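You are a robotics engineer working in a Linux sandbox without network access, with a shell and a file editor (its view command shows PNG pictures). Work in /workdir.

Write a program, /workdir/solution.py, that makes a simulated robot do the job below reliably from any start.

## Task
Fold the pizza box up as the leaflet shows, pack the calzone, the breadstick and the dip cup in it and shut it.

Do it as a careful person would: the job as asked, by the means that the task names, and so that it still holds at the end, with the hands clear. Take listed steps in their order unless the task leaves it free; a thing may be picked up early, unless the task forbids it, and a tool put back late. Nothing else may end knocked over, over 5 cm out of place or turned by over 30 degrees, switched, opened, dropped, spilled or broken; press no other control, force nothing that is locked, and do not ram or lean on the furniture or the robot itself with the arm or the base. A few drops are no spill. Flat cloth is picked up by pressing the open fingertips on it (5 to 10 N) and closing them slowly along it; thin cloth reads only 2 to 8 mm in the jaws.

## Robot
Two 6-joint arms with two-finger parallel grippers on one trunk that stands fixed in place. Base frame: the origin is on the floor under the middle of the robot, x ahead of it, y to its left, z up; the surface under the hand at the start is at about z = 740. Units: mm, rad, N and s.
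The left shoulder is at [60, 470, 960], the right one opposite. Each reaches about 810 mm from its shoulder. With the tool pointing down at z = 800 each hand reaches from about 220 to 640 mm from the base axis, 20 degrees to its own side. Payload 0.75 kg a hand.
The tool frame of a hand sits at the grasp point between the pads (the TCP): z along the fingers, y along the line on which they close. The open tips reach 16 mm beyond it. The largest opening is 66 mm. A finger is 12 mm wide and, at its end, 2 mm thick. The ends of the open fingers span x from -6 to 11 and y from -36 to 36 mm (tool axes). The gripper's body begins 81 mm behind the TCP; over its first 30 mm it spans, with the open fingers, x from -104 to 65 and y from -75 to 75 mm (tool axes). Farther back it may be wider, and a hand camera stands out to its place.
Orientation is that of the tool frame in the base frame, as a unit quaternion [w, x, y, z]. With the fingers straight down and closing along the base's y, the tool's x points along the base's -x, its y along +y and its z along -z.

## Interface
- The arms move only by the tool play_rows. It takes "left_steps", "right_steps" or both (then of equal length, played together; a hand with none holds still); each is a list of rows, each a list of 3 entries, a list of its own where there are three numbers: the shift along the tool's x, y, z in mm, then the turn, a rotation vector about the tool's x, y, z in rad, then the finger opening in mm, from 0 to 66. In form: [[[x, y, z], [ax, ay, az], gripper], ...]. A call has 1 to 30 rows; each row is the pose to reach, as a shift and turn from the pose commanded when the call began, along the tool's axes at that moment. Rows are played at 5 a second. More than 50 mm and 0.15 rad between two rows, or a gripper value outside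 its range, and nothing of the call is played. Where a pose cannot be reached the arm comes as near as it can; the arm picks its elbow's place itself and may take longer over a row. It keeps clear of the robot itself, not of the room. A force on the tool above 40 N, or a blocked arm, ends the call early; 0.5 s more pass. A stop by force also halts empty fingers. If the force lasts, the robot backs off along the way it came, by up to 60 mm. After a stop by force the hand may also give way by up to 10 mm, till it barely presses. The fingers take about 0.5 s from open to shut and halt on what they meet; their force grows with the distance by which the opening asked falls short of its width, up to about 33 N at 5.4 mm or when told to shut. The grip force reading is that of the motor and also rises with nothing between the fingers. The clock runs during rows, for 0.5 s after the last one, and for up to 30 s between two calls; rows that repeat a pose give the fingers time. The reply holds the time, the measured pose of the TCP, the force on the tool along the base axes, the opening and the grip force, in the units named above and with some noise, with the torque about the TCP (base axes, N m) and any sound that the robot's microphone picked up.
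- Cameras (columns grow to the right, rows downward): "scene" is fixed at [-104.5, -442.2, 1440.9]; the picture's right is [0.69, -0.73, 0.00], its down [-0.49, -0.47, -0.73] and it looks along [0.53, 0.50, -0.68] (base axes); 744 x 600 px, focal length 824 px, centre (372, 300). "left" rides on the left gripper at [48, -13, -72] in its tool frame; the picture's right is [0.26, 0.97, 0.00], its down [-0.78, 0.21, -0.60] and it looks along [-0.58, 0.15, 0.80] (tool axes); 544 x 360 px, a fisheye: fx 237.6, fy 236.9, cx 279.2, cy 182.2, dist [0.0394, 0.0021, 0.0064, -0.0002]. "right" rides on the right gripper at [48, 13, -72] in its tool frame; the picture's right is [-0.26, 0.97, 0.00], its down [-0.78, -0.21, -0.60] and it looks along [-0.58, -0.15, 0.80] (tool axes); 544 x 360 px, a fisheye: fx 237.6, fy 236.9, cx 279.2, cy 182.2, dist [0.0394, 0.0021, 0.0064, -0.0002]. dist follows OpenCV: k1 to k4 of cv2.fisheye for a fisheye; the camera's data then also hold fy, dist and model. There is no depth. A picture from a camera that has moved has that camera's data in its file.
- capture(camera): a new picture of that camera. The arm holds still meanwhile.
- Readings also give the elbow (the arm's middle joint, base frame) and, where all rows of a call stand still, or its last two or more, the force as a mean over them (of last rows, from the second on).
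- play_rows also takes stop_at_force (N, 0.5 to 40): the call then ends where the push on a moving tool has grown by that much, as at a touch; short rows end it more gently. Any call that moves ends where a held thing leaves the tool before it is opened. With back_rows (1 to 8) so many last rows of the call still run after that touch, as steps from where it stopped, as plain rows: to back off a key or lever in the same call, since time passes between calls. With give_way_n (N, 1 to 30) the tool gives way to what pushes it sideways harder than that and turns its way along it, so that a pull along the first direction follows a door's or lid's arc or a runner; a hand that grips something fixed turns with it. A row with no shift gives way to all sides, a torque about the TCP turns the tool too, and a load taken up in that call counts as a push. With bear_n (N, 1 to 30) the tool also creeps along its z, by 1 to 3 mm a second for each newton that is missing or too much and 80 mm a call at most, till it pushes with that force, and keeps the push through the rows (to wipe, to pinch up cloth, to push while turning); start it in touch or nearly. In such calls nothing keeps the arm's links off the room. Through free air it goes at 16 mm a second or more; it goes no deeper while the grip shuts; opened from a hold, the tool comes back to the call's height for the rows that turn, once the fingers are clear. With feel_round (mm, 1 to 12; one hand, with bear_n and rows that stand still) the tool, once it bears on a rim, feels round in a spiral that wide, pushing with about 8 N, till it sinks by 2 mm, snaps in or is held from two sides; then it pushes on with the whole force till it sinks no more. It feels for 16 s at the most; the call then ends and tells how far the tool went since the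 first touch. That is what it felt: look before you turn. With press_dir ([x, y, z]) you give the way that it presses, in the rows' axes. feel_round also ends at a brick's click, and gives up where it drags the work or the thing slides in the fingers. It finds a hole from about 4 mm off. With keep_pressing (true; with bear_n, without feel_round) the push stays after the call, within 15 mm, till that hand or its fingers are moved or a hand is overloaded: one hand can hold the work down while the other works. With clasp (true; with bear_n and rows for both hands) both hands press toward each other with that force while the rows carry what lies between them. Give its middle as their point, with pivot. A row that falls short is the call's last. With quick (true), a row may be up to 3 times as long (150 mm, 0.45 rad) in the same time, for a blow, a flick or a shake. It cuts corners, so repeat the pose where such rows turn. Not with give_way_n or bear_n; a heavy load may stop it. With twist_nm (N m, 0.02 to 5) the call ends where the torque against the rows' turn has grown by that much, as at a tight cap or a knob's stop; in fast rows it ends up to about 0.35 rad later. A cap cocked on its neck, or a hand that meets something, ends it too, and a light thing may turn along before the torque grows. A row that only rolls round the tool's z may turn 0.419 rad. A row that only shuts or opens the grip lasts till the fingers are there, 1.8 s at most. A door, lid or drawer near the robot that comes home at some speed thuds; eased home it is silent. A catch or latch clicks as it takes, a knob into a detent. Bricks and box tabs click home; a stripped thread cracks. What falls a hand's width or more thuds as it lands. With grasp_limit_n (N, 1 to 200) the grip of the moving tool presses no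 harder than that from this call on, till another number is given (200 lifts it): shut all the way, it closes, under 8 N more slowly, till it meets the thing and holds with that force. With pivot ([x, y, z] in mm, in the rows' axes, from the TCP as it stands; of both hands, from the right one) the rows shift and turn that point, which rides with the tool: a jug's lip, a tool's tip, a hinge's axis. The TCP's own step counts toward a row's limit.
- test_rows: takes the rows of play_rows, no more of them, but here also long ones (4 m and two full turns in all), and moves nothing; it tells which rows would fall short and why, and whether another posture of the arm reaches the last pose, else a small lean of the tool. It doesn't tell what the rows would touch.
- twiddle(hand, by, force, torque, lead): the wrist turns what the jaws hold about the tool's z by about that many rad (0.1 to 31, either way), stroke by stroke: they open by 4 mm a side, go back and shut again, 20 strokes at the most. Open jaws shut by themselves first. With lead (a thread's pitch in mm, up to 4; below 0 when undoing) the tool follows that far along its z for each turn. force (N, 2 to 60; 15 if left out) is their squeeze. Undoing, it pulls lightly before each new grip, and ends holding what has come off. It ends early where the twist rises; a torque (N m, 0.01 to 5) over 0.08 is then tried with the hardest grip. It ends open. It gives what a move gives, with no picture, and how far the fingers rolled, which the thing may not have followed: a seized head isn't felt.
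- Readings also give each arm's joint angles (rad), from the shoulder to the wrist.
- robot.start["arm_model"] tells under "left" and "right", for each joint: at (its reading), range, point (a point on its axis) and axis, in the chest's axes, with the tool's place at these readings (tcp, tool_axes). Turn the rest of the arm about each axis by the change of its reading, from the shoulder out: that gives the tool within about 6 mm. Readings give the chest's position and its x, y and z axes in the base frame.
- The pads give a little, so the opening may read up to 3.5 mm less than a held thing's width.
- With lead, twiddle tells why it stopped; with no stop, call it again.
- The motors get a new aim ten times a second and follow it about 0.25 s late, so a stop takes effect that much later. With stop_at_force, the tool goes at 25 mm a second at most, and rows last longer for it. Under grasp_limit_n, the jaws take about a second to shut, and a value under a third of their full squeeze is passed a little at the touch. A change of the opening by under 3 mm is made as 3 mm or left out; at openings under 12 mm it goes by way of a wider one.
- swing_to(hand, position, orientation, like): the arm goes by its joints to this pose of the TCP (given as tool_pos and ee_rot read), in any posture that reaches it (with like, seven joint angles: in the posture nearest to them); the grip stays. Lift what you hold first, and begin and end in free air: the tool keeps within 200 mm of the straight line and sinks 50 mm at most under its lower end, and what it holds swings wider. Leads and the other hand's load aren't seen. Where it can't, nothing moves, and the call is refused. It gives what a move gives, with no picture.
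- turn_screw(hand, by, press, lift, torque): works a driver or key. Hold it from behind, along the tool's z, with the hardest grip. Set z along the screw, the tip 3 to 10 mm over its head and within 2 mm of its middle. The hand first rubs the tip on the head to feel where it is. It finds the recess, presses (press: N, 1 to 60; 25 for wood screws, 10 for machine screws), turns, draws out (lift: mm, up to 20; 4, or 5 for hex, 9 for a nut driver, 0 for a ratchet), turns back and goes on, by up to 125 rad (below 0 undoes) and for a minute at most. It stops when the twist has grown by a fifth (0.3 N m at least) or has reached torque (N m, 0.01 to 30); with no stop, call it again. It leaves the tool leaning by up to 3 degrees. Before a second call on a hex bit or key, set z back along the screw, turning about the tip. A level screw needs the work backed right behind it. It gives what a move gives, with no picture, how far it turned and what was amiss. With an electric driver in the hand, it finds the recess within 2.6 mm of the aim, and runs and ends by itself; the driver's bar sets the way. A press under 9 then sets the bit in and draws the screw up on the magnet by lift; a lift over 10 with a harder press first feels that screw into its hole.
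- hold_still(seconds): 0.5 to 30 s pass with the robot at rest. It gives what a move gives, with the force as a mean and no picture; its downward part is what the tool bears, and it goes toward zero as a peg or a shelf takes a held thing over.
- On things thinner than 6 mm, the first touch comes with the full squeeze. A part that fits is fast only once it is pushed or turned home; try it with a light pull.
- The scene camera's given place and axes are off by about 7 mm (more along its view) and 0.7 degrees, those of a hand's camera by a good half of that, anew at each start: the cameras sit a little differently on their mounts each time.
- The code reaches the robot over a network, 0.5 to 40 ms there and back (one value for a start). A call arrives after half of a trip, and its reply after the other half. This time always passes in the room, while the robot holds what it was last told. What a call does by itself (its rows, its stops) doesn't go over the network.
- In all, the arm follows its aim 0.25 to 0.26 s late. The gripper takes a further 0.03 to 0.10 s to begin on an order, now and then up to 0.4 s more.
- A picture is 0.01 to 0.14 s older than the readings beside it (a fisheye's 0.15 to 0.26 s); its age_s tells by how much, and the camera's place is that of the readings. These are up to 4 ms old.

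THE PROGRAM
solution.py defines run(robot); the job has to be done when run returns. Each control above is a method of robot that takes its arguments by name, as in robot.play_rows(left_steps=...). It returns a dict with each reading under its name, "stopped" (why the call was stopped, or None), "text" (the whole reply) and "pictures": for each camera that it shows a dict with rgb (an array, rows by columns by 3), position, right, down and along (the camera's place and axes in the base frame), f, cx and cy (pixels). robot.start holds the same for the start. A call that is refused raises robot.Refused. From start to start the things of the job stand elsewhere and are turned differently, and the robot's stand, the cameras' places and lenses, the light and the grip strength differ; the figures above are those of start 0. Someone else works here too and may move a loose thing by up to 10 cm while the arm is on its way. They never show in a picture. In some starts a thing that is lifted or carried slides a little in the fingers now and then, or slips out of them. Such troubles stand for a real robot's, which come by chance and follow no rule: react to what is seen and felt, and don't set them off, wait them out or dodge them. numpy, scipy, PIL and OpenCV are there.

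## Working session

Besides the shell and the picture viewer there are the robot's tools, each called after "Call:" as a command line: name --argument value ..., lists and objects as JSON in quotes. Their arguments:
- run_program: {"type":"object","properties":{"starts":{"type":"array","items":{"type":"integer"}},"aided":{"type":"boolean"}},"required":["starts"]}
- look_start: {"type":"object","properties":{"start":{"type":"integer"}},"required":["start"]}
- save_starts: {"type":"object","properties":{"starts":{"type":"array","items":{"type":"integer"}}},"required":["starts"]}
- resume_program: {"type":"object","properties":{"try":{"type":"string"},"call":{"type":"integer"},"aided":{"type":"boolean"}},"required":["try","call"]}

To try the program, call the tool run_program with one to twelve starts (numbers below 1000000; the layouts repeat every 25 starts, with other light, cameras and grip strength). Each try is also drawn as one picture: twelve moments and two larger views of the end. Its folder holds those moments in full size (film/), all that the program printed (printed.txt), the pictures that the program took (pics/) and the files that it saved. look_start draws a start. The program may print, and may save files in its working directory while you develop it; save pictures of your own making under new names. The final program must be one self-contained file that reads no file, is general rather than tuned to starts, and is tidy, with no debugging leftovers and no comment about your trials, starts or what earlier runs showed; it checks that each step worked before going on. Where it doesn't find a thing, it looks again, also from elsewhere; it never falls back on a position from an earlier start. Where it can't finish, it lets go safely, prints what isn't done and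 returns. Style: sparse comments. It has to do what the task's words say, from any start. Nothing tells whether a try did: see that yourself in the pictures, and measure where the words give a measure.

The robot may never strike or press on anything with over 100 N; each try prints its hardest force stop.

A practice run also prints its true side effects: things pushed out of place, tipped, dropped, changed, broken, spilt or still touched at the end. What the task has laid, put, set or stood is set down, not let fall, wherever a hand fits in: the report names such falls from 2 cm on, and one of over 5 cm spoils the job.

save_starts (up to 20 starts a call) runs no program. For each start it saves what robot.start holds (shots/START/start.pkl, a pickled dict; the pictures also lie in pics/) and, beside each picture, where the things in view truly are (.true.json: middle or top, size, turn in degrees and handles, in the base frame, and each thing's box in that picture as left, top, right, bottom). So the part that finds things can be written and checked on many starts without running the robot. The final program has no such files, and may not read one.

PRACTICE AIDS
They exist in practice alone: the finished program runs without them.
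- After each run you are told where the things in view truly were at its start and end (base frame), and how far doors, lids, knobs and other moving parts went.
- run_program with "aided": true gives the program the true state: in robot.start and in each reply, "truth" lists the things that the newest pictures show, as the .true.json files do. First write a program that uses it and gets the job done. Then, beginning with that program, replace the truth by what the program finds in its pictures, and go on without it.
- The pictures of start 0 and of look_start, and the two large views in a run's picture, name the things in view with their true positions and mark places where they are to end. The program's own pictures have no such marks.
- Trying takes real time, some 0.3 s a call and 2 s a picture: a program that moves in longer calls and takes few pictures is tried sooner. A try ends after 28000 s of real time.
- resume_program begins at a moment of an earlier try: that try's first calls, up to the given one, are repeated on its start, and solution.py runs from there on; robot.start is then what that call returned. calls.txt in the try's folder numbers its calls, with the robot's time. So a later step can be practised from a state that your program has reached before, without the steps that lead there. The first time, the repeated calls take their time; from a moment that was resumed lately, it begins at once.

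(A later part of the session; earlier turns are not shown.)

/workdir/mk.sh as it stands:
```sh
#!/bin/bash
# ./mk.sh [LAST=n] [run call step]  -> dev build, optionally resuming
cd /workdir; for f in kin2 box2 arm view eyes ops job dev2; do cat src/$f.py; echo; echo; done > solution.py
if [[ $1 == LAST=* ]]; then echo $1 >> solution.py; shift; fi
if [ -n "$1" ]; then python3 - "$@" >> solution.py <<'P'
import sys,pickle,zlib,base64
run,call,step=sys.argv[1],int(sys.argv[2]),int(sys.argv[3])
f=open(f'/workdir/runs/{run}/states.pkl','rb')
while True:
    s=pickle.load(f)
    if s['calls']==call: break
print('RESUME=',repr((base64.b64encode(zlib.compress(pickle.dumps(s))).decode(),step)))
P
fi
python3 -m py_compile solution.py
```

```bash
cd /workdir; cat src/job.py src/dev2.py; cat fake.py vt.py tools.py last.sh mont.py
```

```text
TRAY = ["near side", "far side", "near front ear", "far front ear", "front", "top", "inner"]


class Job(Hands):
    """The leaflet's steps, each repeated until a look shows that it worked."""

    def __init__(self, robot):
        super().__init__(robot)
        self.ideal = None

    def back_off(self):
        """Let go with both hands and draw the fingers back."""
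        for arm in (self.left, self.right):
            if arm.at[2, 3] > TABLE + 130 and not np.any(arm.step.push):
                continue
            step = Step(arm.at, min(66, arm.width + 10))
            self.play({arm: [Step(arm.at, arm.width)] + [step] * 2})
            for shift in (-25 * step.T[:3, 2] + Z * 5, -50 * step.T[:3, 2] + Z * 40):
                if self.merit(arm, [step.moved(shift)], list(PANELS), NOTHING) > -1:
                    self.play({arm: arm.line([step.moved(shift)], 12)})

    def until(self, what, done, act, look, tries=4):
        for _ in range(tries):
            if done():
                return
            try:
                act()
            except Again:
                self.back_off()
            except Stuck:
                self.back_off()
                if not self.settle(4):
                    raise
            look()
        if not done():
            raise Stuck(f"could not {what}")

    def work_place(self):
        """The place nearest to the ideal one where the box stands on the table, clear of other things."""
        points = apply(inv(self.box.place), each(self.box.rim_frames(), RIM))
        points = points[points[:, 2] < 40, :2][::2]
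        if self.box.angles["front"] < 20:
            points = np.vstack([points, [(-30, -212), (0, -212)]])
        ideal = np.array([max(self.ideal[0], self.edge + 98), self.ideal[1]])
        shifts = np.mgrid[0:41:10, -40:91:5].reshape(2, -1).T
        near = self.things[np.linalg.norm(self.things[:, :2] - ideal, axis=1) < 480, :2]
        room = np.array([cdist(points + ideal + shift, near).min(initial=99) for shift in shifts])
        return pose([*(ideal + shifts[np.argmin(np.linalg.norm(shifts, axis=1) + 8 * np.maximum(0, 14 - room))]), TABLE])

    def settle(self, tolerance=12):
        """Bring the box to its work place; False if it was there already."""
        for passes in range(7):
            goal = self.work_place()
            shift, angle = gap(self.box.place, goal)
            if shift < tolerance + passes and deg(angle) < 0.35 * (tolerance + passes):
                return passes > 0
            for share in (1, 0.5, 0.25):
                try:
                    self.drag(blend(self.box.place, goal, share))
                    break
                except Again:
                    self.back_off()
                    break
                except Stuck:
                    continue
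            self.inspect(self.left)
        raise Stuck("the box does not slide to where the hands can work on it")

    def bend(self, name, least, act, also=(), tries=4):
        def look():
            self.inspect(self.left, {name: 40} | dict(also))

        self.until(f"fold the {name}", lambda: self.box.angles[name] >= least, act, look, tries)

    def lift(self, name, middle):
        self.bend(name, 28, lambda: self.pinch(self.left, name, middle), tries=6)

    def side_walls(self):
        self.settle()
        for name in ("near side", "far side"):
            self.lift(name, 0)
        for name in ("near side", "far side"):
            ears = {name.replace("side", end + " ear"): 25 for end in ("front", "back")}

            def flatten():
                self.sweep(self.left, name, 159, 10, 13, FRONT_SPOTS)
                self.expect({ear: -33 for ear in ears})

            self.bend(name, 76, flatten, ears)

    def ears(self):
        for name in ("near back ear", "far back ear", "near front ear", "far front ear"):
            self.bend(name, 72, lambda: self.turn_ear(self.left, name), {PANELS[name].parent: 6})

    def front_wall(self):
        self.bend("front", 25, lambda: self.raise_front(self.right), {"top": 15, "inner": 12, "near side": 6})

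    def inner_wall(self):
        def down():
            return sum(self.box.angles[name] for name in ("front", "top", "inner")) > 250

        def look():
            self.inspect(self.right, {"front": 20, "top": 40, "inner": 40})

        def roll():
            self.roll(self.right)
            self.expect({name: 89 for name in TRAY[:4]})

        self.ideal = (385, 100)
        self.settle()
        before = self.clicks
        self.until("roll the inner wall over", down, roll, look)
        self.let_go(self.left)
        self.until("lock the inner wall", lambda: self.clicks > before and down(),
                   lambda: self.go(self.right, *self.press_front(self.right, 27, (0, 8, 16, 24))), look)
        self.fixed = {name: 90 for name in TRAY}
        self.expect(self.fixed)

    def wings_and_flap(self):
        self.settle()
        for name, middle in (("near wing", 245), ("far wing", 245), ("flap", 0)):
            self.lift(name, middle)
        for name in ("near wing", "far wing"):
            self.bend(name, 86, lambda: self.sweep(self.left, name, 178, 235, 10, FLOOR_SPOTS))
        tops = iter((120, 132, 144, 150))
        self.bend("flap", 54, lambda: self.sweep(self.left, "flap", next(tops), 0, 12, FLOOR_SPOTS))

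    def back_wall(self):
        self.bend("back", 9, lambda: self.lift_lid(self.left), {"back": 15, "lid": 12})
        self.bend("back", 27, lambda: self.raise_back(self.left), {"back": 25, "lid": 20, "flap": 8})

    def seek_food(self, food):
        """Look over the board and the box until all three things are seen."""
        found = {}
        self.let_go(self.right)
        board = self.things[np.abs(self.things[:, 1] + 180) < 200]
        board = board[board[:, 0] < self.behind + 200]
        places = [item.foot for item in food.values()] or [np.median(board, 0) if len(board) else np.array([450, -200, TABLE])]
        places += [self.box.place[:3, 3], *[np.array([x, y, TABLE]) for y in (-200, 0, -330) for x in (400, 600)]]
        for place in places:
            if any(np.linalg.norm(place - item.foot) < 40 for item in found.values()):
                continue
            points = place + np.mgrid[-120:121:60, -50:51:50, 0:1].reshape(3, -1).T
            found = self.find_food(self.view(self.right, points, place + Z * 270)) | found
            if len(found) == len(FOOD):
                return found
        raise Stuck("cannot see the " + " and the ".join(name for name in FOOD if name not in found))

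    def pack(self):
        food, set_down = {}, set()

        def look():
            food.update(self.seek_food(food))

        def put_in(name):
            self.put_in(self.right, name, food)
            food[name] = food[name]._replace(foot=apply(self.box.place, [*FOOD[name][1], CARD]))
            set_down.add(name)

        def inside(name):
            item = food[name]
            along = turn(Z * rad(item.heading))[:, 0] * (item.size[0] - item.size[1]) / 2
            ends = apply(inv(self.box.place), [item.foot + along, item.foot - along])[:, :2]
            return name in set_down and np.abs(ends).max() + item.size[1] / 2 < 80

        self.settle()
        self.park(self.left)
        look()
        for name in [*FOOD, *FOOD]:
            self.until(f"pack the {name}", lambda: inside(name), lambda: put_in(name), look, 6)

    def close(self):
        def done():
            return self.box.angles["back"] + self.box.angles["lid"] > 176 and self.box.angles["flap"] > 75

        def look():
            self.inspect(self.right, {"back": 12, "lid": 30, "flap": 20})

        self.inspect(self.left, {"back": 8, "lid": 8})
        self.until("shut the lid", done, self.shut, look)

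    def begin(self):
        self.calibrate()
        self.ideal = (385, 215)
        self.behind = max(385, self.edge + 98) + 175


STEPS = [(Job.begin, "finding the box"), (Job.side_walls, "the side walls"), (Job.ears, "the ears"),
         (Job.front_wall, "the front wall"), (Job.inner_wall, "the inner wall"), (Job.wings_and_flap, "the wings and the flap"),
         (Job.back_wall, "the back wall"), (Job.pack, "packing the food"), (Job.close, "shutting the lid")]
import pickle, sys, time
np.set_printoptions(suppress=True, precision=1, linewidth=200)
TRUE_NAMES = {"front wall": "front", "wall top": "top", "inner wall": "inner", "back wall": "back", "lid flap": "flap"}
SHORT = {name: "".join(w[0] for w in name.split()) if " " in name else name[:2] for name in CREASES}


class Dev:
    """Logging and comparison with the truth; not part of the final program."""

    def __init__(self, robot):
        self.T, self._old, self.views, self.calls, self.t0 = {}, {}, [], 0, time.time()
        self.file = open("log.txt", "w", buffering=1)
        super().__init__(robot)
        self.note(robot.start)

    def say(self, *a):
        print(*a, file=self.file)

    def note(self, r):
        self.T.update({t["name"].replace("pizza box", "").strip(): t for t in r.get("truth", [])})

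    def true_box(self):
        b = self.T.get("")
        if b is None: return self.box
        return Box(pose([b["centre"][0], b["centre"][1], 740], turn(Z * rad(b["yaw"]))),
                   {TRUE_NAMES.get(n, n).replace("left", "near").replace("right", "far").replace("lid wing", "wing"): t["now"] for n, t in self.T.items() if "now" in t})

    def changes(self):
        if "" not in self.T: return ""
        b = self.true_box()
        now = {"@": f"{b.place[0, 3]:.0f},{b.place[1, 3]:.0f},{b.yaw:.0f}" + (f" tilt{self.T['']['tilt']}" if self.T[""]["tilt"] else "")} | {SHORT[n]: f"{a + 0:.0f}".replace("-0", "0") for n, a in b.angles.items() if n != "base"}
        for n in ("calzone", "breadstick", "dip cup", "serving board"):
            if n in self.T: now[n[:3]] = str([int(v) for v in self.T[n]["centre"]] + [int(self.T[n]["yaw"]), int(self.T[n]["tilt"])]).replace(" ", "")
        old, self._old = self._old, now
        return " ".join(f"{k}={v}" for k, v in now.items() if old.get(k, "0") != v)

    def where(self):
        f, names = sys._getframe(2), []
        while f and len(names) < 1:
            if f.f_code.co_name not in ("go", "do", "grip", "play", "rise", "take", "where", "snap", "view", "travel", "approach", "track", "<lambda>", "recover", "anchor"): names.append(f"{f.f_code.co_name}:{f.f_lineno}")
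            f = f.f_back
        return "<".join(names)

    def take(self, r):
        super().take(r)
        self.note(r); self.calls += 1
        if r["stopped"]: self.say("  STOP", self.where(), str(r["stopped"])[:110], self.left.force.round(), self.right.force.round())
        odd = {key: v for key, v in r.items() if "reach" in key or "hear" in key}
        if odd: self.say("  ODD", str(odd)[:160])

    def play(self, plans, **k):
        ok = super().play(plans, **k)
        if sys._getframe(1).f_code.co_name != "travel":
            self.say(f"  {self.calls} {self.where()}", *[f"{h.name[0].upper()} e{(apply(h.at, h.step.point) - apply(h.step.T, h.step.point)).round().astype(int).tolist()} F{h.force.round().astype(int).tolist()} w{h.width:.1f}/{h.squeeze:.0f}".replace(", ", ",") for h in plans], self.changes())
        return ok

    def snap(self, arm):
        r = self.robot.capture(camera=arm.name); self.note(r); self.calls += 1
        v = View(r["pictures"][arm.name], arm, self.other(arm))
        o = self.other(arm)
        v.log = dict(call=self.calls, where=self.where(), hand=arm.name, lens=v.lens | {"rgb": cv2.imencode(".png", v.lens["rgb"])[1]},
                     arms={h.name: dict(q=h.q, raw=h.raw, width=h.width, offset=h.offset, mount=h.mount) for h in (arm, o)},
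                     box=(self.box.place, dict(self.box.angles)), true=(self.true_box().place, self.true_box().angles), T=dict(self.T), fixed=dict(self.fixed), tracks=[])
        with open("views.pkl", "ab") as f: pickle.dump(v.log, f)
        return v

    def compare(self, box, names=()):
        t = self.true_box()
        return f"d={(box.place[:2, 3] - t.place[:2, 3]).round(1).tolist()} {box.yaw - t.yaw:.1f} " + " ".join(f"{SHORT[n]}={box.angles[n]:.0f}/{t.angles[n]:.0f}" for n in CREASES if n in names or abs(box.angles[n] - t.angles[n]) > 4)

    def track(self, view, creases={}, shift=4, yaw=1.5):
        fit = super().track(view, creases, shift, yaw)
        with open("views.pkl", "ab") as f: pickle.dump(dict(track=(self.calls, creases, shift, yaw)), f)
        self.say(f"{self.calls} {self.where()} {view.arm.name[0]} {fit.hits}/{fit.shown}", self.compare(fit.box, [n for n in creases if creases[n] > 10]))
        return fit

    def adjust(self, sights):
        m = super().adjust(sights)
        self.last_adjust = f"{len(sights)} misfit {m:.1f} " + self.compare(self.box)
        self.say(self.calls, "cal", sights[-1][0].arm.name[0], sights[-1][1].hits, self.last_adjust)
        return m

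    def calibrate(self):
        super().calibrate()
        for h in (self.left, self.right): self.say(h.name, (h.offset * 100).round(1).tolist(), h.mount[:3].round(1).tolist(), deg(h.mount[3:]).round(1).tolist())
        self.say("edge", self.edge)
        pickle.dump(self.bare, open("bare.pkl", "wb"))
        print("cal", self.last_adjust, "edge", self.edge)

    def find_food(self, view):
        found = super().find_food(view)
        self.say(self.calls, "food", *[f"{n[:3]} d={(it.foot - [*self.T[n]['centre'][:2], self.T[n]['foot_top_z'][0]]).round(1).tolist()} h={(it.heading - self.T[n]['yaw'] + 90) % 180 - 90:.0f} {it.size.round().tolist()}" if n in self.T else n for n, it in found.items()])
        return found

    def until(self, what, done, act, look, tries=4):
        def logged():
            self.say("==", what, "call", self.calls, "t", int(time.time() - self.t0))
            self.save()
            try:
                act()
            except Stuck as e:
                self.say("!!", type(e).__name__, e); print("!!", self.calls, what, e)
                raise
        super().until(what, done, logged, look, tries)

    def drag(self, goal, *a):
        self.say("== drag to", goal[:2, 3].round(), "call", self.calls)
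        try:
            super().drag(goal, *a)
        except Stuck as e:
            self.say("!!", type(e).__name__, e)
            raise

    KEEP = "bare edge things loose fixed card_yellow ideal behind clicks calls T".split()

    def save(self):
        state = {k: getattr(self, k) for k in self.KEEP} | {"box": (self.box.place, self.box.angles)}
        for h in (self.left, self.right):
            state[h.name] = {k: v for k, v in vars(h).items() if k not in ("chain", "step")} | {"step": vars(h.step) | {"box": None}}
        with open("states.pkl", "ab") as f: pickle.dump(state, f)

    def restore(self, state):
        for k in self.KEEP: setattr(self, k, state[k])
        self.box = Box(*state["box"])
        for h in (self.left, self.right):
            vars(h).update({k: v for k, v in state[h.name].items() if k != "step"}); h.step = Step(**state[h.name]["step"])


class G(Dev, Job):
    pass


def run(robot, state=None, first=0, last=99):
    if "RESUME" in globals():
        import base64, zlib
        state, first = pickle.loads(zlib.decompress(base64.b64decode(RESUME[0]))), RESUME[1]
        robot.start.setdefault("pictures", {})
        for h in ("left", "right"): robot.start["pictures"].setdefault(h, {"position": np.zeros(3)})
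    g = G(robot)
    if state: g.restore(state)
    try:
        for i, (step, what) in list(enumerate(STEPS))[first:globals().get("LAST", 99)]:
            g.say("######", i, what, "call", g.calls)
            if i: g.save()
            step(g)
        print("ALL DONE")
    except Stuck as e:
        print("STUCK in", what, e); g.say("STUCK", e)
    g._old = {}
    print(g.calls, "calls", int(time.time() - g.t0), "s", g.changes())
"""Kinematic stand-in for the robot, for checking plans offline."""
import pickle, importlib.util, numpy as np, os
from scipy.spatial.transform import Rotation
def module(path="solution.py"):
    spec = importlib.util.spec_from_file_location("sol", path); m = importlib.util.module_from_spec(spec); spec.loader.exec_module(m); return m
class Fake:
    class Refused(Exception): pass
    def __init__(self, S, i=0):
        self.S = S; self.start = pickle.load(open(f"/workdir/shots/{i}/start.pkl", "rb")); self.start.pop("truth", None)
        self.state = {k: v for k, v in self.start.items() if k.startswith(("left_", "right_"))}
        self.chain = {h: S.Chain(self.start["arm_model"][h], np.array(self.start["chest position"])) for h in ("left", "right")}
        self.T = {}; self.calls = 0; self.rows = 0
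        for h in self.chain:
            w, x, y, z = self.state[h + "_ee_rot"]; self.T[h] = S.pose(self.state[h + "_tool_pos"], Rotation.from_quat([x, y, z, w]).as_matrix())
    def put(self, h, T, width=None):
        self.T[h] = T; q = self.chain[h].solve(T); x, y, z, w = Rotation.from_matrix(T[:3, :3]).as_quat()
        if q is None: print("UNREACHABLE", h, T[:3, 3]); return
        j = np.zeros(7); j[self.chain[h].used] = q
        self.state |= {h + "_tool_pos": T[:3, 3].tolist(), h + "_ee_rot": [w, x, y, z], h + "_joint angles": j.tolist()}
        if width is not None: self.state[h + "_width"] = width
    def reply(self):
        self.calls += 1
        return self.state | {"stopped": None, "text": "", "pictures": {}}
    def play_rows(self, left_steps=None, right_steps=None, **k):
        for h, rows in (("left", left_steps), ("right", right_steps)):
            if rows:
                s, t, w = rows[-1]; self.put(h, self.T[h] @ self.S.pose(s, self.S.turn(t)), w)
        self.rows += len(left_steps or right_steps)
        return self.reply()
    def swing_to(self, hand, position, orientation, like=None):
        w, x, y, z = orientation; self.put(hand, self.S.pose(position, Rotation.from_quat([x, y, z, w]).as_matrix())); return self.reply()
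    def hold_still(self, seconds): return self.reply()
    def capture(self, camera): return {"pictures": {}}
def rig(place, yaw=0, angles={}, i=0):
    S = module(); os.chdir("/tmp")
    g = S.Folder(Fake(S, i)); os.chdir("/workdir")
    g.take = lambda r: S.Rig.take(g, r)
    g.box = S.Box(S.pose([*place, 740], S.turn(S.Z * S.rad(yaw))), angles)
    g.look = lambda *a: None; g.truth = lambda: ""
    g.show = lambda h, tag="": print(tag) if "(" in tag else None
    return S, g
"""Offline vision helpers."""
from tools import *
import time
for f in ("kin2","box2","arm","view"): exec(open(f"/workdir/src/{f}.py").read())
np.set_printoptions(suppress=True,precision=1,linewidth=200)
def draw(v,box,extra=None):
    im=(255*(v.lens['rgb']/255)**.8).astype(np.uint8).copy()
    im[v.clear==0]=im[v.clear==0]//2+np.array([0,0,60],np.uint8)
    flat,seen,normal,shown,found=v.edges(box,3)
    px=v.project(each(box.rim_frames(),flat))
    for p,s,f in zip(px,shown,found):
        if abs(p).max()<2000: cv2.circle(im,tuple((p*16).astype(int)),20 if s else 8,(0,255,0) if f else (255,0,0) if s else (0,0,255),-1,16,4)
    if extra: cv2.putText(im,extra,(5,350),0,.5,(255,255,255))
    return im
def sheet(ims,cols=3,path='/workdir/v/a.png'):
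    ims=list(ims)+[ims[0]*0]*(-len(ims)%cols)
    cv2.imwrite(path,np.vstack([np.hstack(ims[k:k+cols]) for k in range(0,len(ims),cols)])[...,::-1])
def views(run):
    """Logged pictures of a run as View objects (with .log)."""
    i=int(run.split('start')[-1])%25; d=load(i); out=[]
    with open(f'/workdir/runs/{run}/views.pkl','rb') as f:
        while True:
            try: e=pickle.load(f)
            except EOFError: break
            if 'track' in e: out[-1].log['tracks'].append(e['track']); continue
            arms={}
            for h,s in e['arms'].items():
                a=arms[h]=Arm(d,h); a.q,a.raw,a.width,a.offset,a.mount=s['q'],s['raw'],s['width'],s['offset'],s['mount']
            v=View(e['lens']|{'rgb':cv2.imdecode(e['lens']['rgb'],1)},arms[e['hand']],arms['left' if e['hand']=='right' else 'right'])
            v.log=e; v.box=Box(*e['box']); v.true=Box(*e['true']); out.append(v)
    return out
import pickle, json, numpy as np, cv2
def load(i): return pickle.load(open(f'/workdir/shots/{i}/start.pkl','rb'))
def truth(i):
    T={}
    for c in ['scene','left','right']:
        for t in json.load(open(f'/workdir/shots/{i}/pics/000_{c}.true.json'))['things']:
            T.setdefault(t['name'],t)
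    return T
#!/bin/bash
cd /workdir; d=$(ls -d runs/* | tail -1); echo $d; cut -c1-${1:-220} $d/printed.txt
import sys
from PIL import Image
def mont(files,out='v/a.png',cols=2,scale=1.5,gain=1.0,gamma=1.0):
    ims=[Image.open(f).convert('RGB') for f in files]
    w=max(i.width for i in ims); h=max(i.height for i in ims)
    w=int(w*scale);h=int(h*scale)
    rows=(len(ims)+cols-1)//cols
    W=Image.new('RGB',(w*cols,h*rows))
    for j,i in enumerate(ims):
        W.paste(i.resize((int(i.width*scale),int(i.height*scale)),Image.LANCZOS),((j%cols)*w,(j//cols)*h))
    W.point(lambda v:min(255,int(255*(v*gain/255)**gamma))).save(out)
if __name__=='__main__':
    a=sys.argv[1:]; k={}
    fs=[]
    for x in a:
        if '=' in x:
            n,v=x.split('='); k[n]=v if n=='out' else (int(v) if n=='cols' else float(v))
        else: fs.append(x)
    mont(fs,**k)
```

```bash
cd /workdir; ./mk.sh; wc -l solution.py
```

```text
1729 solution.py
```

Call:
run_program --starts '[0]' --aided true

```text
start 0: the program ran to its end; ended at 504 s after 214 calls; force stops 0; side effects: none; picture: runs/071_start0/film.png
truly, at the start (base frame, mm): pizza box middle [416.0, 110.0, 741.0], turned 11.0 degrees; calzone middle [398.0, -261.0, 761.0], turned -55.0 degrees; pizza box inside top [416.0, 111.0, 743.0], turned 11.0 degrees; breadstick middle [474.0, -222.0, 760.0], turned -68.0 degrees; dip cup middle [545.0, -185.0, 762.0], turned -52.0 degrees; pizza box left side middle [306.0, 88.0, 741.0], turned to 0.0 degrees (shut 90.0, open 0.0); pizza box left front ear middle [329.0, -27.0, 741.0], turned to -0.0 degrees (shut 90.0, open 0.0); pizza box front wall middle [439.0, -5.0, 741.0], turned to -0.0 degrees (shut 90.0, open 0.0); pizza box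 wall top middle [445.0, -34.0, 741.0], turned to -0.0 degrees (shut 90.0, open 0.0); serving board middle [474.0, -222.0, 745.0], turned -62.0 degrees; pizza box left back ear middle [284.0, 202.0, 741.0], turned to 0.0 degrees (shut 90.0, open 0.0); pizza box inner wall middle [450.0, -62.0, 741.0], turned to 0.0 degrees (shut 90.0, open 0.0); pizza box back wall middle [394.0, 225.0, 741.0], turned to -0.0 degrees (shut 90.0, open 0.0); pizza box right side middle [526.0, 132.0, 741.0], turned to 0.0 degrees (shut 90.0, open 0.0); pizza box right front ear middle [549.0, 16.0, 741.0], turned to -0.0 degrees (shut 90.0, open 0.0); pizza box right back ear middle [503.0, 246.0, 741.0], turned to 0.0 degrees (shut 90.0, open 0.0)
truly, at the end (base frame, mm): pizza box middle [402.0, 218.0, 742.0], turned -6.0 degrees; calzone middle [398.0, -261.0, 761.0], turned -55.0 degrees; pizza box inside top [402.0, 219.0, 743.0], turned -6.0 degrees; breadstick middle [474.0, -222.0, 760.0], turned -68.0 degrees; pizza box inner wall middle [386.0, 65.0, 796.0], turned to 2.1 degrees (shut 90.0, open 0.0); pizza box wall top middle [388.0, 83.0, 775.0], turned to 10.4 degrees (shut 90.0, open 0.0); pizza box front wall middle [390.0, 106.0, 757.0], turned to 36.6 degrees (shut 90.0, open 0.0); pizza box left front ear middle [332.0, 133.0, 771.0], turned to 84.0 degrees (shut 90.0, open 0.0); pizza box right front ear middle [452.0, 121.0, 769.0], turned to 84.3 degrees (shut 90.0, open 0.0); pizza box left side middle [312.0, 227.0, 767.0], turned to 82.2 degrees (shut 90.0, open 0.0); pizza box left back ear middle [350.0, 315.0, 771.0], turned to 83.5 degrees (shut 90.0, open 0.0); pizza box back wall middle [414.0, 334.0, 742.0], turned to 0.0 degrees (shut 90.0, open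 0.0); pizza box right back ear middle [471.0, 302.0, 769.0], turned to 83.9 degrees (shut 90.0, open 0.0); pizza box right side middle [490.0, 208.0, 767.0], turned to 85.5 degrees (shut 90.0, open 0.0); pizza box left lid wing middle [325.0, 460.0, 742.0], turned to 0.1 degrees (shut 90.0, open 0.0); pizza box lid middle [426.0, 446.0, 742.0], turned to -0.0 degrees (shut 90.0, open 0.0)
truly, parts that move: pizza box left side turns from 90 (shut) to 0 (open) degrees: 0 at the start, 0 to 144.9 on the way, 82.2 at the end; pizza box left front ear turns from 90 (shut) to 0 (open) degrees: -0 at the start, -19.8 to 147 on the way, 84 at the end; pizza box front wall turns from 90 (shut) to 0 (open) degrees: -0 at the start, -7.4 to 79.6 on the way, 36.6 at the end; pizza box wall top turns from 90 (shut) to 0 (open) degrees: -0 at the start, -0.2 to 18.6 on the way, 10.4 at the end; pizza box left back ear turns from 90 (shut) to 0 (open) degrees: 0 at the start, -20 to 140.1 on the way, 83.5 at the end; pizza box inner wall turns from 90 (shut) to 0 (open) degrees: 0 at the start, 0 to 7.1 on the way, 2.1 at the end; pizza box back wall turns from 90 (shut) to 0 (open) degrees: -0 at the start, -2.1 to 1.7 on the way, 0 at the end; pizza box right side turns from 90 (shut) to 0 (open) degrees: 0 at the start, 0 to 151.4 on the way, 85.5 at the end
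cal 14 misfit 4.2 d=[-0.7, 2.3] 0.8  edge 224.0
STUCK in the inner wall the box does not slide to where the hands can work on it
214 calls 546 s @=402,218,-6 fr=37 to=10 in=2 ns=82 nfe=84 nbe=84 fs=86 ffe=84 fbe=84 cal=[398,-261,761,-55,0] bre=[474,-222,760,-68,0] dip=[545,-185,762,-52,0] ser=[474,-222,745,-62,0]
```

```bash
cd /workdir; cut -c1-170 runs/071_start0/log.txt | grep -v " cal " ; wc -l runs/071_start0/calls.txt; tail -3 runs/071_start0/calls.txt | cut -c1-200
```

```text
###### 0 finding the box call 0
left [-1.3, 0.0, -0.1, 1.7, 3.0, -2.5] [0.3, -4.2, -5.7] [-0.1, -0.4, -0.2]
right [1.6, 0.7, -0.9, -2.8, -0.5, -0.7] [-1.9, -3.2, -2.2] [-0.2, 0.2, 0.1]
edge 224.0
###### 1 the side walls call 37
== drag to [385. 215.] call 37
40 glance:833 l 75/82 d=[0.1, 2.9] 0.9 
  41 drag:1015 R e[1,-1,1] F[-6,-5,4] w5.7/0 L e[-1,-1,0] F[-6,0,4] w5.9/0 @=416,110,11 cal=[398,-261,761,-55,0] bre=[474,-222,760,-68,0] dip=[545,-185,762,-52,0] ser=[47
  42 drag:1016 R e[1,-1,0] F[-6,-6,19] w5.7/0 L e[0,-1,1] F[-2,1,20] w5.9/0 
  43 drag:1023 R e[14,-9,-1] F[0,-14,18] w5.7/0 L e[1,-2,1] F[-7,-8,22] w5.9/0 @=397,202,3
  44 drag:1025 R e[2,-2,-1] F[4,7,-6] w5.7/0 L e[0,-2,-1] F[5,1,-6] w5.9/0 @=397,202,2
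47 inspect:850 l 112/112 d=[-1.2, 3.2] 1.0 
== drag to [385. 215.] call 47
51 glance:833 l 76/82 d=[-0.6, 2.7] 1.0 
  52 drag:1015 R e[0,-1,1] F[-7,-8,5] w5.7/0 L e[-1,0,0] F[-5,0,4] w6.8/0 
  53 drag:1016 R e[1,0,-1] F[4,5,15] w5.7/0 L e[1,0,1] F[-3,1,20] w6.5/0 
  54 drag:1023 R e[6,-5,0] F[13,2,10] w5.7/0 L e[0,-3,1] F[-5,-9,24] w6.8/0 @=390,208,1
  55 drag:1025 R e[0,0,0] F[6,7,-6] w5.7/0 L e[-1,-1,-1] F[6,1,-6] w6.8/0 
58 inspect:850 l 104/106 d=[-1.1, 3.2] 0.2 
== fold the near side call 58 t 127
61 glance:833 l 63/63 d=[-2.2, 3.1] 0.3 
  62 level:1030 L e[1,0,1] F[1,-1,4] w65.6/0 
  63 level:1031 L e[0,0,1] F[-2,2,19] w65.6/0 
  64 level:1035 L e[0,0,2] F[2,-2,17] w65.3/0 
  65 level:1037 L e[0,0,0] F[-3,4,18] w65.6/0 
  66 pinch:1060 L e[-1,0,0] F[-7,1,24] w59.1/8 
  67 pinch:1066 L e[0,0,1] F[-10,4,23] w57.0/12 ns=30
  68 pinch:1067 L e[1,-1,0] F[4,-4,13] w60.2/0 ns=10
  69 pinch:1068 L e[0,-1,0] F[3,-4,10] w65.9/0 
  70 pinch:1060 L e[0,0,0] F[-6,1,25] w58.1/9 
  71 pinch:1066 L e[-3,-1,0] F[-13,5,26] w48.1/7 @=392,208,1 ns=67
  72 pinch:1067 L e[-3,-1,0] F[2,-2,12] w50.5/0 @=395,208,1 ns=31
  73 pinch:1068 L e[-3,-1,0] F[-1,-2,15] w65.3/0 
  74 pinch:1060 L e[1,-1,0] F[-4,0,21] w42.1/7 @=396,208,1
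  75 pinch:1066 L e[-3,0,2] F[-14,7,29] w39.4/13 ns=77
  76 pinch:1067 L e[-2,-1,2] F[3,-2,13] w44.0/8 @=397,208,1 ns=65
  77 pinch:1068 L e[-1,-1,0] F[3,-4,11] w65.9/0 @=398,208,1 ns=36
  78 pinch:1071 L e[0,0,-1] F[0,-1,-5] w65.9/0 
80 inspect:850 l 82/83 d=[-2.1, 2.0] 0.3 ns=34/36
== fold the far side call 80 t 172
82 glance:833 l 43/43 d=[-2.3, 2.6] 0.2 
  83 level:1030 L e[1,0,1] F[2,0,4] w65.9/0 
  84 level:1031 L e[1,0,1] F[1,0,21] w65.9/0 
  85 level:1035 L e[1,0,2] F[-5,3,16] w65.9/0 
  86 level:1037 L e[1,0,0] F[9,-5,13] w65.9/0 
  87 pinch:1060 L e[-1,0,0] F[11,-3,15] w57.0/10 @=397,208,1
  88 pinch:1066 L e[-11,0,-5] F[-2,1,19] w24.6/0 @=398,208,1
  89 pinch:1067 L e[2,0,0] F[8,-5,8] w27.3/0 @=398,207,1
  90 pinch:1068 L e[-4,0,0] F[-12,7,19] w65.1/0 @=392,209,0
  91 pinch:1060 L e[-3,-1,0] F[2,1,16] w55.4/6 @=393,208,1
  92 pinch:1066 L e[-8,-2,-10] F[2,-1,15] w22.1/0 @=392,209,0 ns=35 fs=12
  93 pinch:1067 L e[-1,-1,0] F[-1,0,18] w24.6/0 @=392,210,0
  94 pinch:1068 L e[0,-2,0] F[-5,3,15] w65.3/0 @=391,211,0
  95 pinch:1060 L e[-3,-2,0] F[5,0,16] w50.0/5 @=388,211,0
  96 pinch:1066 L e[-2,-2,2] F[-2,4,27] w47.5/12 @=387,211,0 fs=56
  97 pinch:1067 L e[-4,-2,0] F[-9,7,16] w50.5/0 @=388,211,0 fs=24
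  98 pinch:1068 L e[-2,-3,0] F[-6,3,16] w65.9/0 fs=23
  99 pinch:1071 L e[-1,-1,-1] F[1,-1,-6] w65.9/0 
101 inspect:850 l 59/59 d=[-1.8, 2.4] 0.2 fs=21/23
== fold the far side call 101 t 213
103 glance:833 l 42/42 d=[-2.3, 1.1] 0.4 
  104 level:1030 L e[0,0,0] F[0,0,3] w65.9/0 
  105 level:1031 L e[-1,0,1] F[1,-1,21] w65.9/0 
  106 level:1035 L e[0,0,2] F[-9,4,17] w65.6/0 
  107 level:1037 L e[0,0,0] F[5,-3,14] w65.3/0 
  108 pinch:1060 L e[-2,0,0] F[3,1,16] w52.4/9 @=387,210,0 fs=22
  109 pinch:1066 L e[-1,0,0] F[3,1,22] w42.1/12 @=382,211,0 fs=76
  110 pinch:1067 L e[-1,0,0] F[-1,1,12] w44.6/0 fs=35
  111 pinch:1068 L e[1,-1,0] F[-3,2,14] w65.3/0 
  112 pinch:1060 L e[-8,-1,0] F[1,2,22] w38.9/6 @=378,211,1 fs=37
  113 pinch:1066 L e[-10,-1,-5] F[-5,2,26] w18.1/12 fs=107
  114 pinch:1067 L e[-3,-2,1] F[-5,3,22] w22.4/0 @=380,211,1 fs=104
  115 pinch:1068 L e[-2,-3,0] F[-5,3,18] w65.6/0 fs=55
  116 pinch:1071 L e[-1,-2,-1] F[0,-1,-6] w65.6/0 
118 inspect:850 l 59/59 d=[-3.1, 3.6] 0.2 fs=57/55
== fold the near side call 118 t 248
120 glance:833 r 54/56 d=[-1.9, 1.9] 0.0 
  121 hold:995 R e[-1,0,0] F[-6,-8,4] w5.4/0 
  122 hold:996 R e[0,0,-1] F[-2,-3,22] w5.4/0 
124 glance:833 l 34/34 d=[-2.0, 3.2] 0.3 
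  125 sweep:1101 L e[0,1,0] F[2,-2,4] w0.0/25 
  126 sweep:1102 L e[2,1,-2] F[-15,5,13] w0.0/26 @=386,210,-1 ns=141 nfe=-8 nbe=-8
  127 sweep:1110 L e[2,4,-4] F[-15,3,17] w0.0/26 @=392,209,-3 ns=145 nfe=-17 nbe=-18
  128 sweep:1110 L e[-1,6,-8] F[-16,5,17] w0.0/26 @=403,207,-7 nfe=-20 nbe=-20
  129 sweep:1112 L e[-1,-1,-1] F[1,-1,-5] w0.0/26 ns=82 nfe=-6 nbe=-6
131 inspect:850 l 76/79 d=[-2.0, 3.7] 0.5 ns=83/82 nfe=-7/-6 nbe=-6/-6
== fold the far side call 131 t 290
133 glance:833 l 42/43 d=[2.2, 4.4] 0.4 
  134 sweep:1101 L e[0,0,0] F[3,-1,3] w0.0/19 
  135 sweep:1102 L e[-5,0,-5] F[16,-5,8] w0.0/19 @=397,209,-5 fs=140 ffe=-7 fbe=-7
  136 sweep:1110 L e[-3,0,-1] F[14,-4,24] w0.0/19 @=396,209,-5 fs=146 ffe=-19 fbe=-19
  137 sweep:1110 L e[-3,0,0] F[11,-3,29] w0.0/19 fs=149 ffe=-28 fbe=-29
  138 sweep:1110 L e[-2,0,1] F[6,1,29] w0.0/19 fs=151 ffe=-37 fbe=-38
  139 sweep:1112 L e[0,1,-1] F[1,0,-5] w0.0/19 fs=86 ffe=-16 fbe=-17
141 inspect:850 l 107/110 d=[-4.2, 1.8] 0.3 fs=88/86 ffe=-18/-16 fbe=-18/-17
###### 2 the ears call 141
== fold the near back ear call 141 t 322
145 glance:833 l 54/56 d=[-2.2, 2.8] 0.5 
  146 turn_ear:1136 L e[0,0,0] F[1,0,4] w27.0/0 
  147 take_card:974 L e[1,0,-1] F[1,0,2] w2.4/20 ns=87 nbe=-7
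  149 turn_ear:1139 L e[0,0,-1] F[-1,0,3] w2.2/19 @=396,210,-5 ns=89 nbe=86
  150 turn_ear:1141 L e[0,0,-1] F[0,0,-6] w16.2/0 ns=82 nbe=84
152 inspect:850 l 81/86 d=[-1.1, 2.1] 0.8 nbe=87/84
== fold the far back ear call 152 t 370
154 glance:833 l 49/51 d=[-1.9, 2.4] 0.9 
  155 turn_ear:1136 L e[0,0,-1] F[1,0,3] w26.2/0 
  156 take_card:974 L e[-1,0,-1] F[-4,1,5] w2.2/20 fs=87
  158 turn_ear:1139 L e[0,-1,-1] F[10,-5,-4] w1.9/19 @=397,210,-5 fs=88 fbe=86
  159 turn_ear:1141 L e[-1,0,-1] F[2,-1,-6] w15.9/0 fs=87 fbe=84
161 inspect:850 l 95/98 d=[-1.5, 2.1] 0.4 fbe=87/84
== fold the near front ear call 161 t 410
  162 let_go:971 R e[1,1,1] F[8,10,-6] w5.4/0 
164 glance:833 r 80/84 d=[-1.8, 1.9] -0.1 
  165 hold:995 R e[0,0,1] F[-8,-6,4] w5.4/0 
  166 hold:996 R e[0,-1,-2] F[0,-2,22] w3.0/0 
168 glance:833 l 37/44 d=[-0.9, 3.7] -0.3 
  169 turn_ear:1136 L e[0,0,1] F[1,-1,4] w26.2/0 
  170 take_card:974 L e[2,-1,0] F[0,1,4] w2.2/20 @=397,210,-5 tilt1 ba=-1 ns=88 nfe=-8
  172 turn_ear:1139 L e[-3,-2,0] F[-6,6,2] w2.2/19 @=395,210,-5 fr=-1 in=1 ba=0 ns=89 nfe=85
  173 turn_ear:1141 L e[-3,-1,-2] F[-1,0,-5] w16.2/0 ns=82 nfe=84
175 inspect:850 l 113/129 d=[-1.1, 2.6] 0.5 nfe=85/84 nbe=88/84
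== fold the far front ear call 175 t 454
177 glance:833 l 14/20 d=[-0.0, 2.8] 0.5 nbe=88/84
  178 turn_ear:1136 L e[0,-1,-1] F[2,-2,2] w25.7/0 
  179 take_card:974 L e[-2,-1,-3] F[2,-3,5] w2.4/20 @=396,210,-5 tilt2 fr=2 in=0 ba=-2 fs=92 ffe=-20
  181 turn_ear:1139 L e[3,0,2] F[-1,1,2] w3.0/20 @=404,211,-8 tilt2 fr=-7 to=2 in=4 ba=2 fs=90 ffe=86
  182 turn_ear:1141 L e[1,-1,0] F[0,0,-6] w15.9/0 @=404,212,-8 fr=-1 to=0 in=0 ba=0 fs=87 ffe=84
184 inspect:850 l 108/123 d=[-3.0, 4.1] 0.9 nbe=88/84 ffe=85/84
###### 3 the front wall call 184
== fold the front call 184 t 491
  185 let_go:971 R e[1,1,0] F[8,7,-6] w5.4/0 
187 glance:833 l 41/44 d=[-2.9, 4.9] 0.8 nbe=88/84
  188 take_wall:1154 L e[0,0,0] F[2,0,4] w24.0/0 
  189 take_card:974 L e[-1,1,-2] F[0,0,4] w1.9/33 @=400,212,-8 fr=0 ns=90
191 glance:833 r 61/65 d=[-2.3, 2.2] 0.5 ns=83/90 nbe=88/84 fbe=88/84
  192 raise_front:1180 R e[0,1,1] F[-5,-6,5] w0.0/24 
  193 raise_front:1182 L e[-1,0,-1] F[0,0,-6] w1.9/33 @=399,212,-8 tilt8 ns=82
  194 raise_front:1183 R e[5,-5,-3] F[-4,-10,6] w0.0/24 @=401,217,-6 tilt9 fr=-1
  195 raise_front:1184 L e[1,1,-2] F[0,1,14] w1.9/33 R e[2,-3,-3] F[7,6,-8] w0.0/24 @=401,214,-7 fr=11 to=6 in=5 ns=90
  196 raise_front:1185 R e[1,0,1] F[-9,-17,1] w0.0/23 @=402,218,-6 fr=80 to=19 in=7 nfe=89 fs=86 ffe=88
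  197 raise_front:1186 R e[0,0,1] F[-1,1,-6] w0.0/24 fr=37 to=10 in=2 nfe=86 ffe=84
  198 raise_front:1188 L e[0,1,0] F[1,-1,-6] w24.0/0 ns=82 nfe=84
200 inspect:850 l 157/182 d=[-2.1, 3.4] 0.1 fr=42/37 to=5/10 in=-2/2 nbe=88/84 fbe=88/84
###### 4 the inner wall call 200
== drag to [395. 100.] call 200
!! Stuck the right arm finds no way to slide the box
== drag to [397. 161.] call 200
!! Stuck the right arm finds no way to slide the box
== drag to [399. 191.] call 200
!! Stuck the right arm finds no way to slide the box
202 inspect:850 l 137/149 d=[-4.3, 4.9] 0.2 fr=42/37 to=5/10 fbe=88/84
== drag to [385. 100.] call 202
!! Stuck the right arm finds no way to slide the box
== drag to [391. 161.] call 202
!! Stuck the right arm finds no way to slide the box
== drag to [395. 192.] call 202
!! Stuck the right arm finds no way to slide the box
204 inspect:850 l 129/140 d=[-3.5, 4.9] 0.3 fr=42/37 to=5/10 fbe=88/84
== drag to [385. 100.] call 204
!! Stuck the right arm finds no way to slide the box
== drag to [392. 161.] call 204
!! Stuck the right arm finds no way to slide the box
== drag to [395. 192.] call 204
!! Stuck the right arm finds no way to slide the box
206 inspect:850 l 137/146 d=[-3.5, 5.1] 0.2 fr=42/37 to=5/10 fbe=88/84
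== drag to [385. 100.] call 206
!! Stuck the right arm finds no way to slide the box
== drag to [392. 162.] call 206
!! Stuck the right arm finds no way to slide the box
== drag to [395. 192.] call 206
!! Stuck the right arm finds no way to slide the box
208 inspect:850 l 133/143 d=[-3.6, 4.9] 0.2 fr=42/37 to=5/10 fbe=88/84
== drag to [385. 100.] call 208
!! Stuck the right arm finds no way to slide the box
== drag to [392. 161.] call 208
!! Stuck the right arm finds no way to slide the box
== drag to [395. 192.] call 208
!! Stuck the right arm finds no way to slide the box
210 inspect:850 l 135/145 d=[-3.7, 4.8] 0.2 fr=41/37 to=5/10 fbe=88/84
== drag to [385. 100.] call 210
!! Stuck the right arm finds no way to slide the box
== drag to [392. 161.] call 210
!! Stuck the right arm finds no way to slide the box
== drag to [395. 192.] call 210
!! Stuck the right arm finds no way to slide the box
212 inspect:850 l 135/145 d=[-3.8, 4.9] 0.2 fr=41/37 to=5/10 fbe=88/84
== drag to [385. 100.] call 212
!! Stuck the right arm finds no way to slide the box
== drag to [392. 161.] call 212
!! Stuck the right arm finds no way to slide the box
== drag to [395. 192.] call 212
!! Stuck the right arm finds no way to slide the box
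214 inspect:850 l 137/147 d=[-3.9, 5.0] 0.2 fr=41/37 to=5/10 fbe=88/84
STUCK the box does not slide to where the hands can work on it
214 runs/071_start0/calls.txt
212 502.0 s capture
213 503.6 s play_rows
214 503.7 s capture
```

```bash
cd /workdir; grep -n "def drag" -A32 src/ops_old.py | head -70; grep -n "drag" src/e*.py | tail; sed -n 1,12p runs/071_start0/calls.txt
```

```text
204:    def drag(self, goal, spots, press=14):
205-        """Slide the box to a place with the fingertips of both hands."""
206-        start, plans = self.box.place, {}
207-        for arm in (self.left, self.right):
208-            def steps(way):
209-                first = corner(apply(start, [*way[0], 2]), way[1], 6)
210-                last = corner(apply(goal, [*way[0], 2]), way[1], 6)
211-                first.box, last.box = self.box, Box(goal, self.box.angles)
212-                return [first.moved(Z * 70), first, last, last.moved(Z * 70)]
213-
214-            above, first, last, _ = steps(self.plan(arm, self.press_ways(arm, spots[arm.name]), steps, "slide the box"))
215-            self.travel(arm, above)
216-            plans[arm] = first, last
217-        self.play({arm: arm.line([first.moved(Z * 8)]) for arm, (first, _) in plans.items()})
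218-        self.play({arm: arm.line([first, first.moved(push=-Z * press)], 4) for arm, (first, _) in plans.items()})
219-        n = int(max(gap(first.T, last.T)[0] for first, last in plans.values()) / 8) + 2
220-        paths = {}
221-        for arm, (first, last) in plans.items():
222-            spot = apply(inv(start) @ first.T, first.point)
223-            points = [apply(blend(start, goal, s), spot) for s in np.linspace(0, 1, n)]
224-            push = press * (0.5 * unit(points[-1] - points[0] + 1e-6) - Z)
225-            paths[arm] = [first.moved(p - points[0], push=push) for p in points]
226-        self.play(paths)
227-        self.show(self.left, "drag"); self.show(self.right, "drag")
228-        self.play({arm: arm.line([arm.step.moved(), arm.step.moved(Z * 70)]) for arm in plans})
229-        self.look("left")
230-
231-    def front_axes(self, tilt, lean, side):
232-        return self.box.place[:3, :3] @ turn(X * rad(tilt)) @ turn(-Y * rad(lean)) @ axes(-Z, side * Y)
233-
234-    def take_wall(self, arm, name, spots, beside=None):
235-        """Grip a side wall from above."""
236-        box, panel = self.box, PANELS[name]
src/e10.py:3:    drag(g, L, (0, 30), (375, 150))
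src/e12.py:5:    drag(g, L, (0, 0), (380, 185)); g.snap("left", "")
1 0.8 s swing_to
2 4.7 s play_rows
3 5.5 s swing_to
4 8.6 s play_rows
5 8.7 s capture
6 12.7 s play_rows
7 12.7 s capture
8 16.9 s play_rows
9 17.0 s capture
10 23.1 s play_rows
11 23.1 s capture
12 30.4 s play_rows
```

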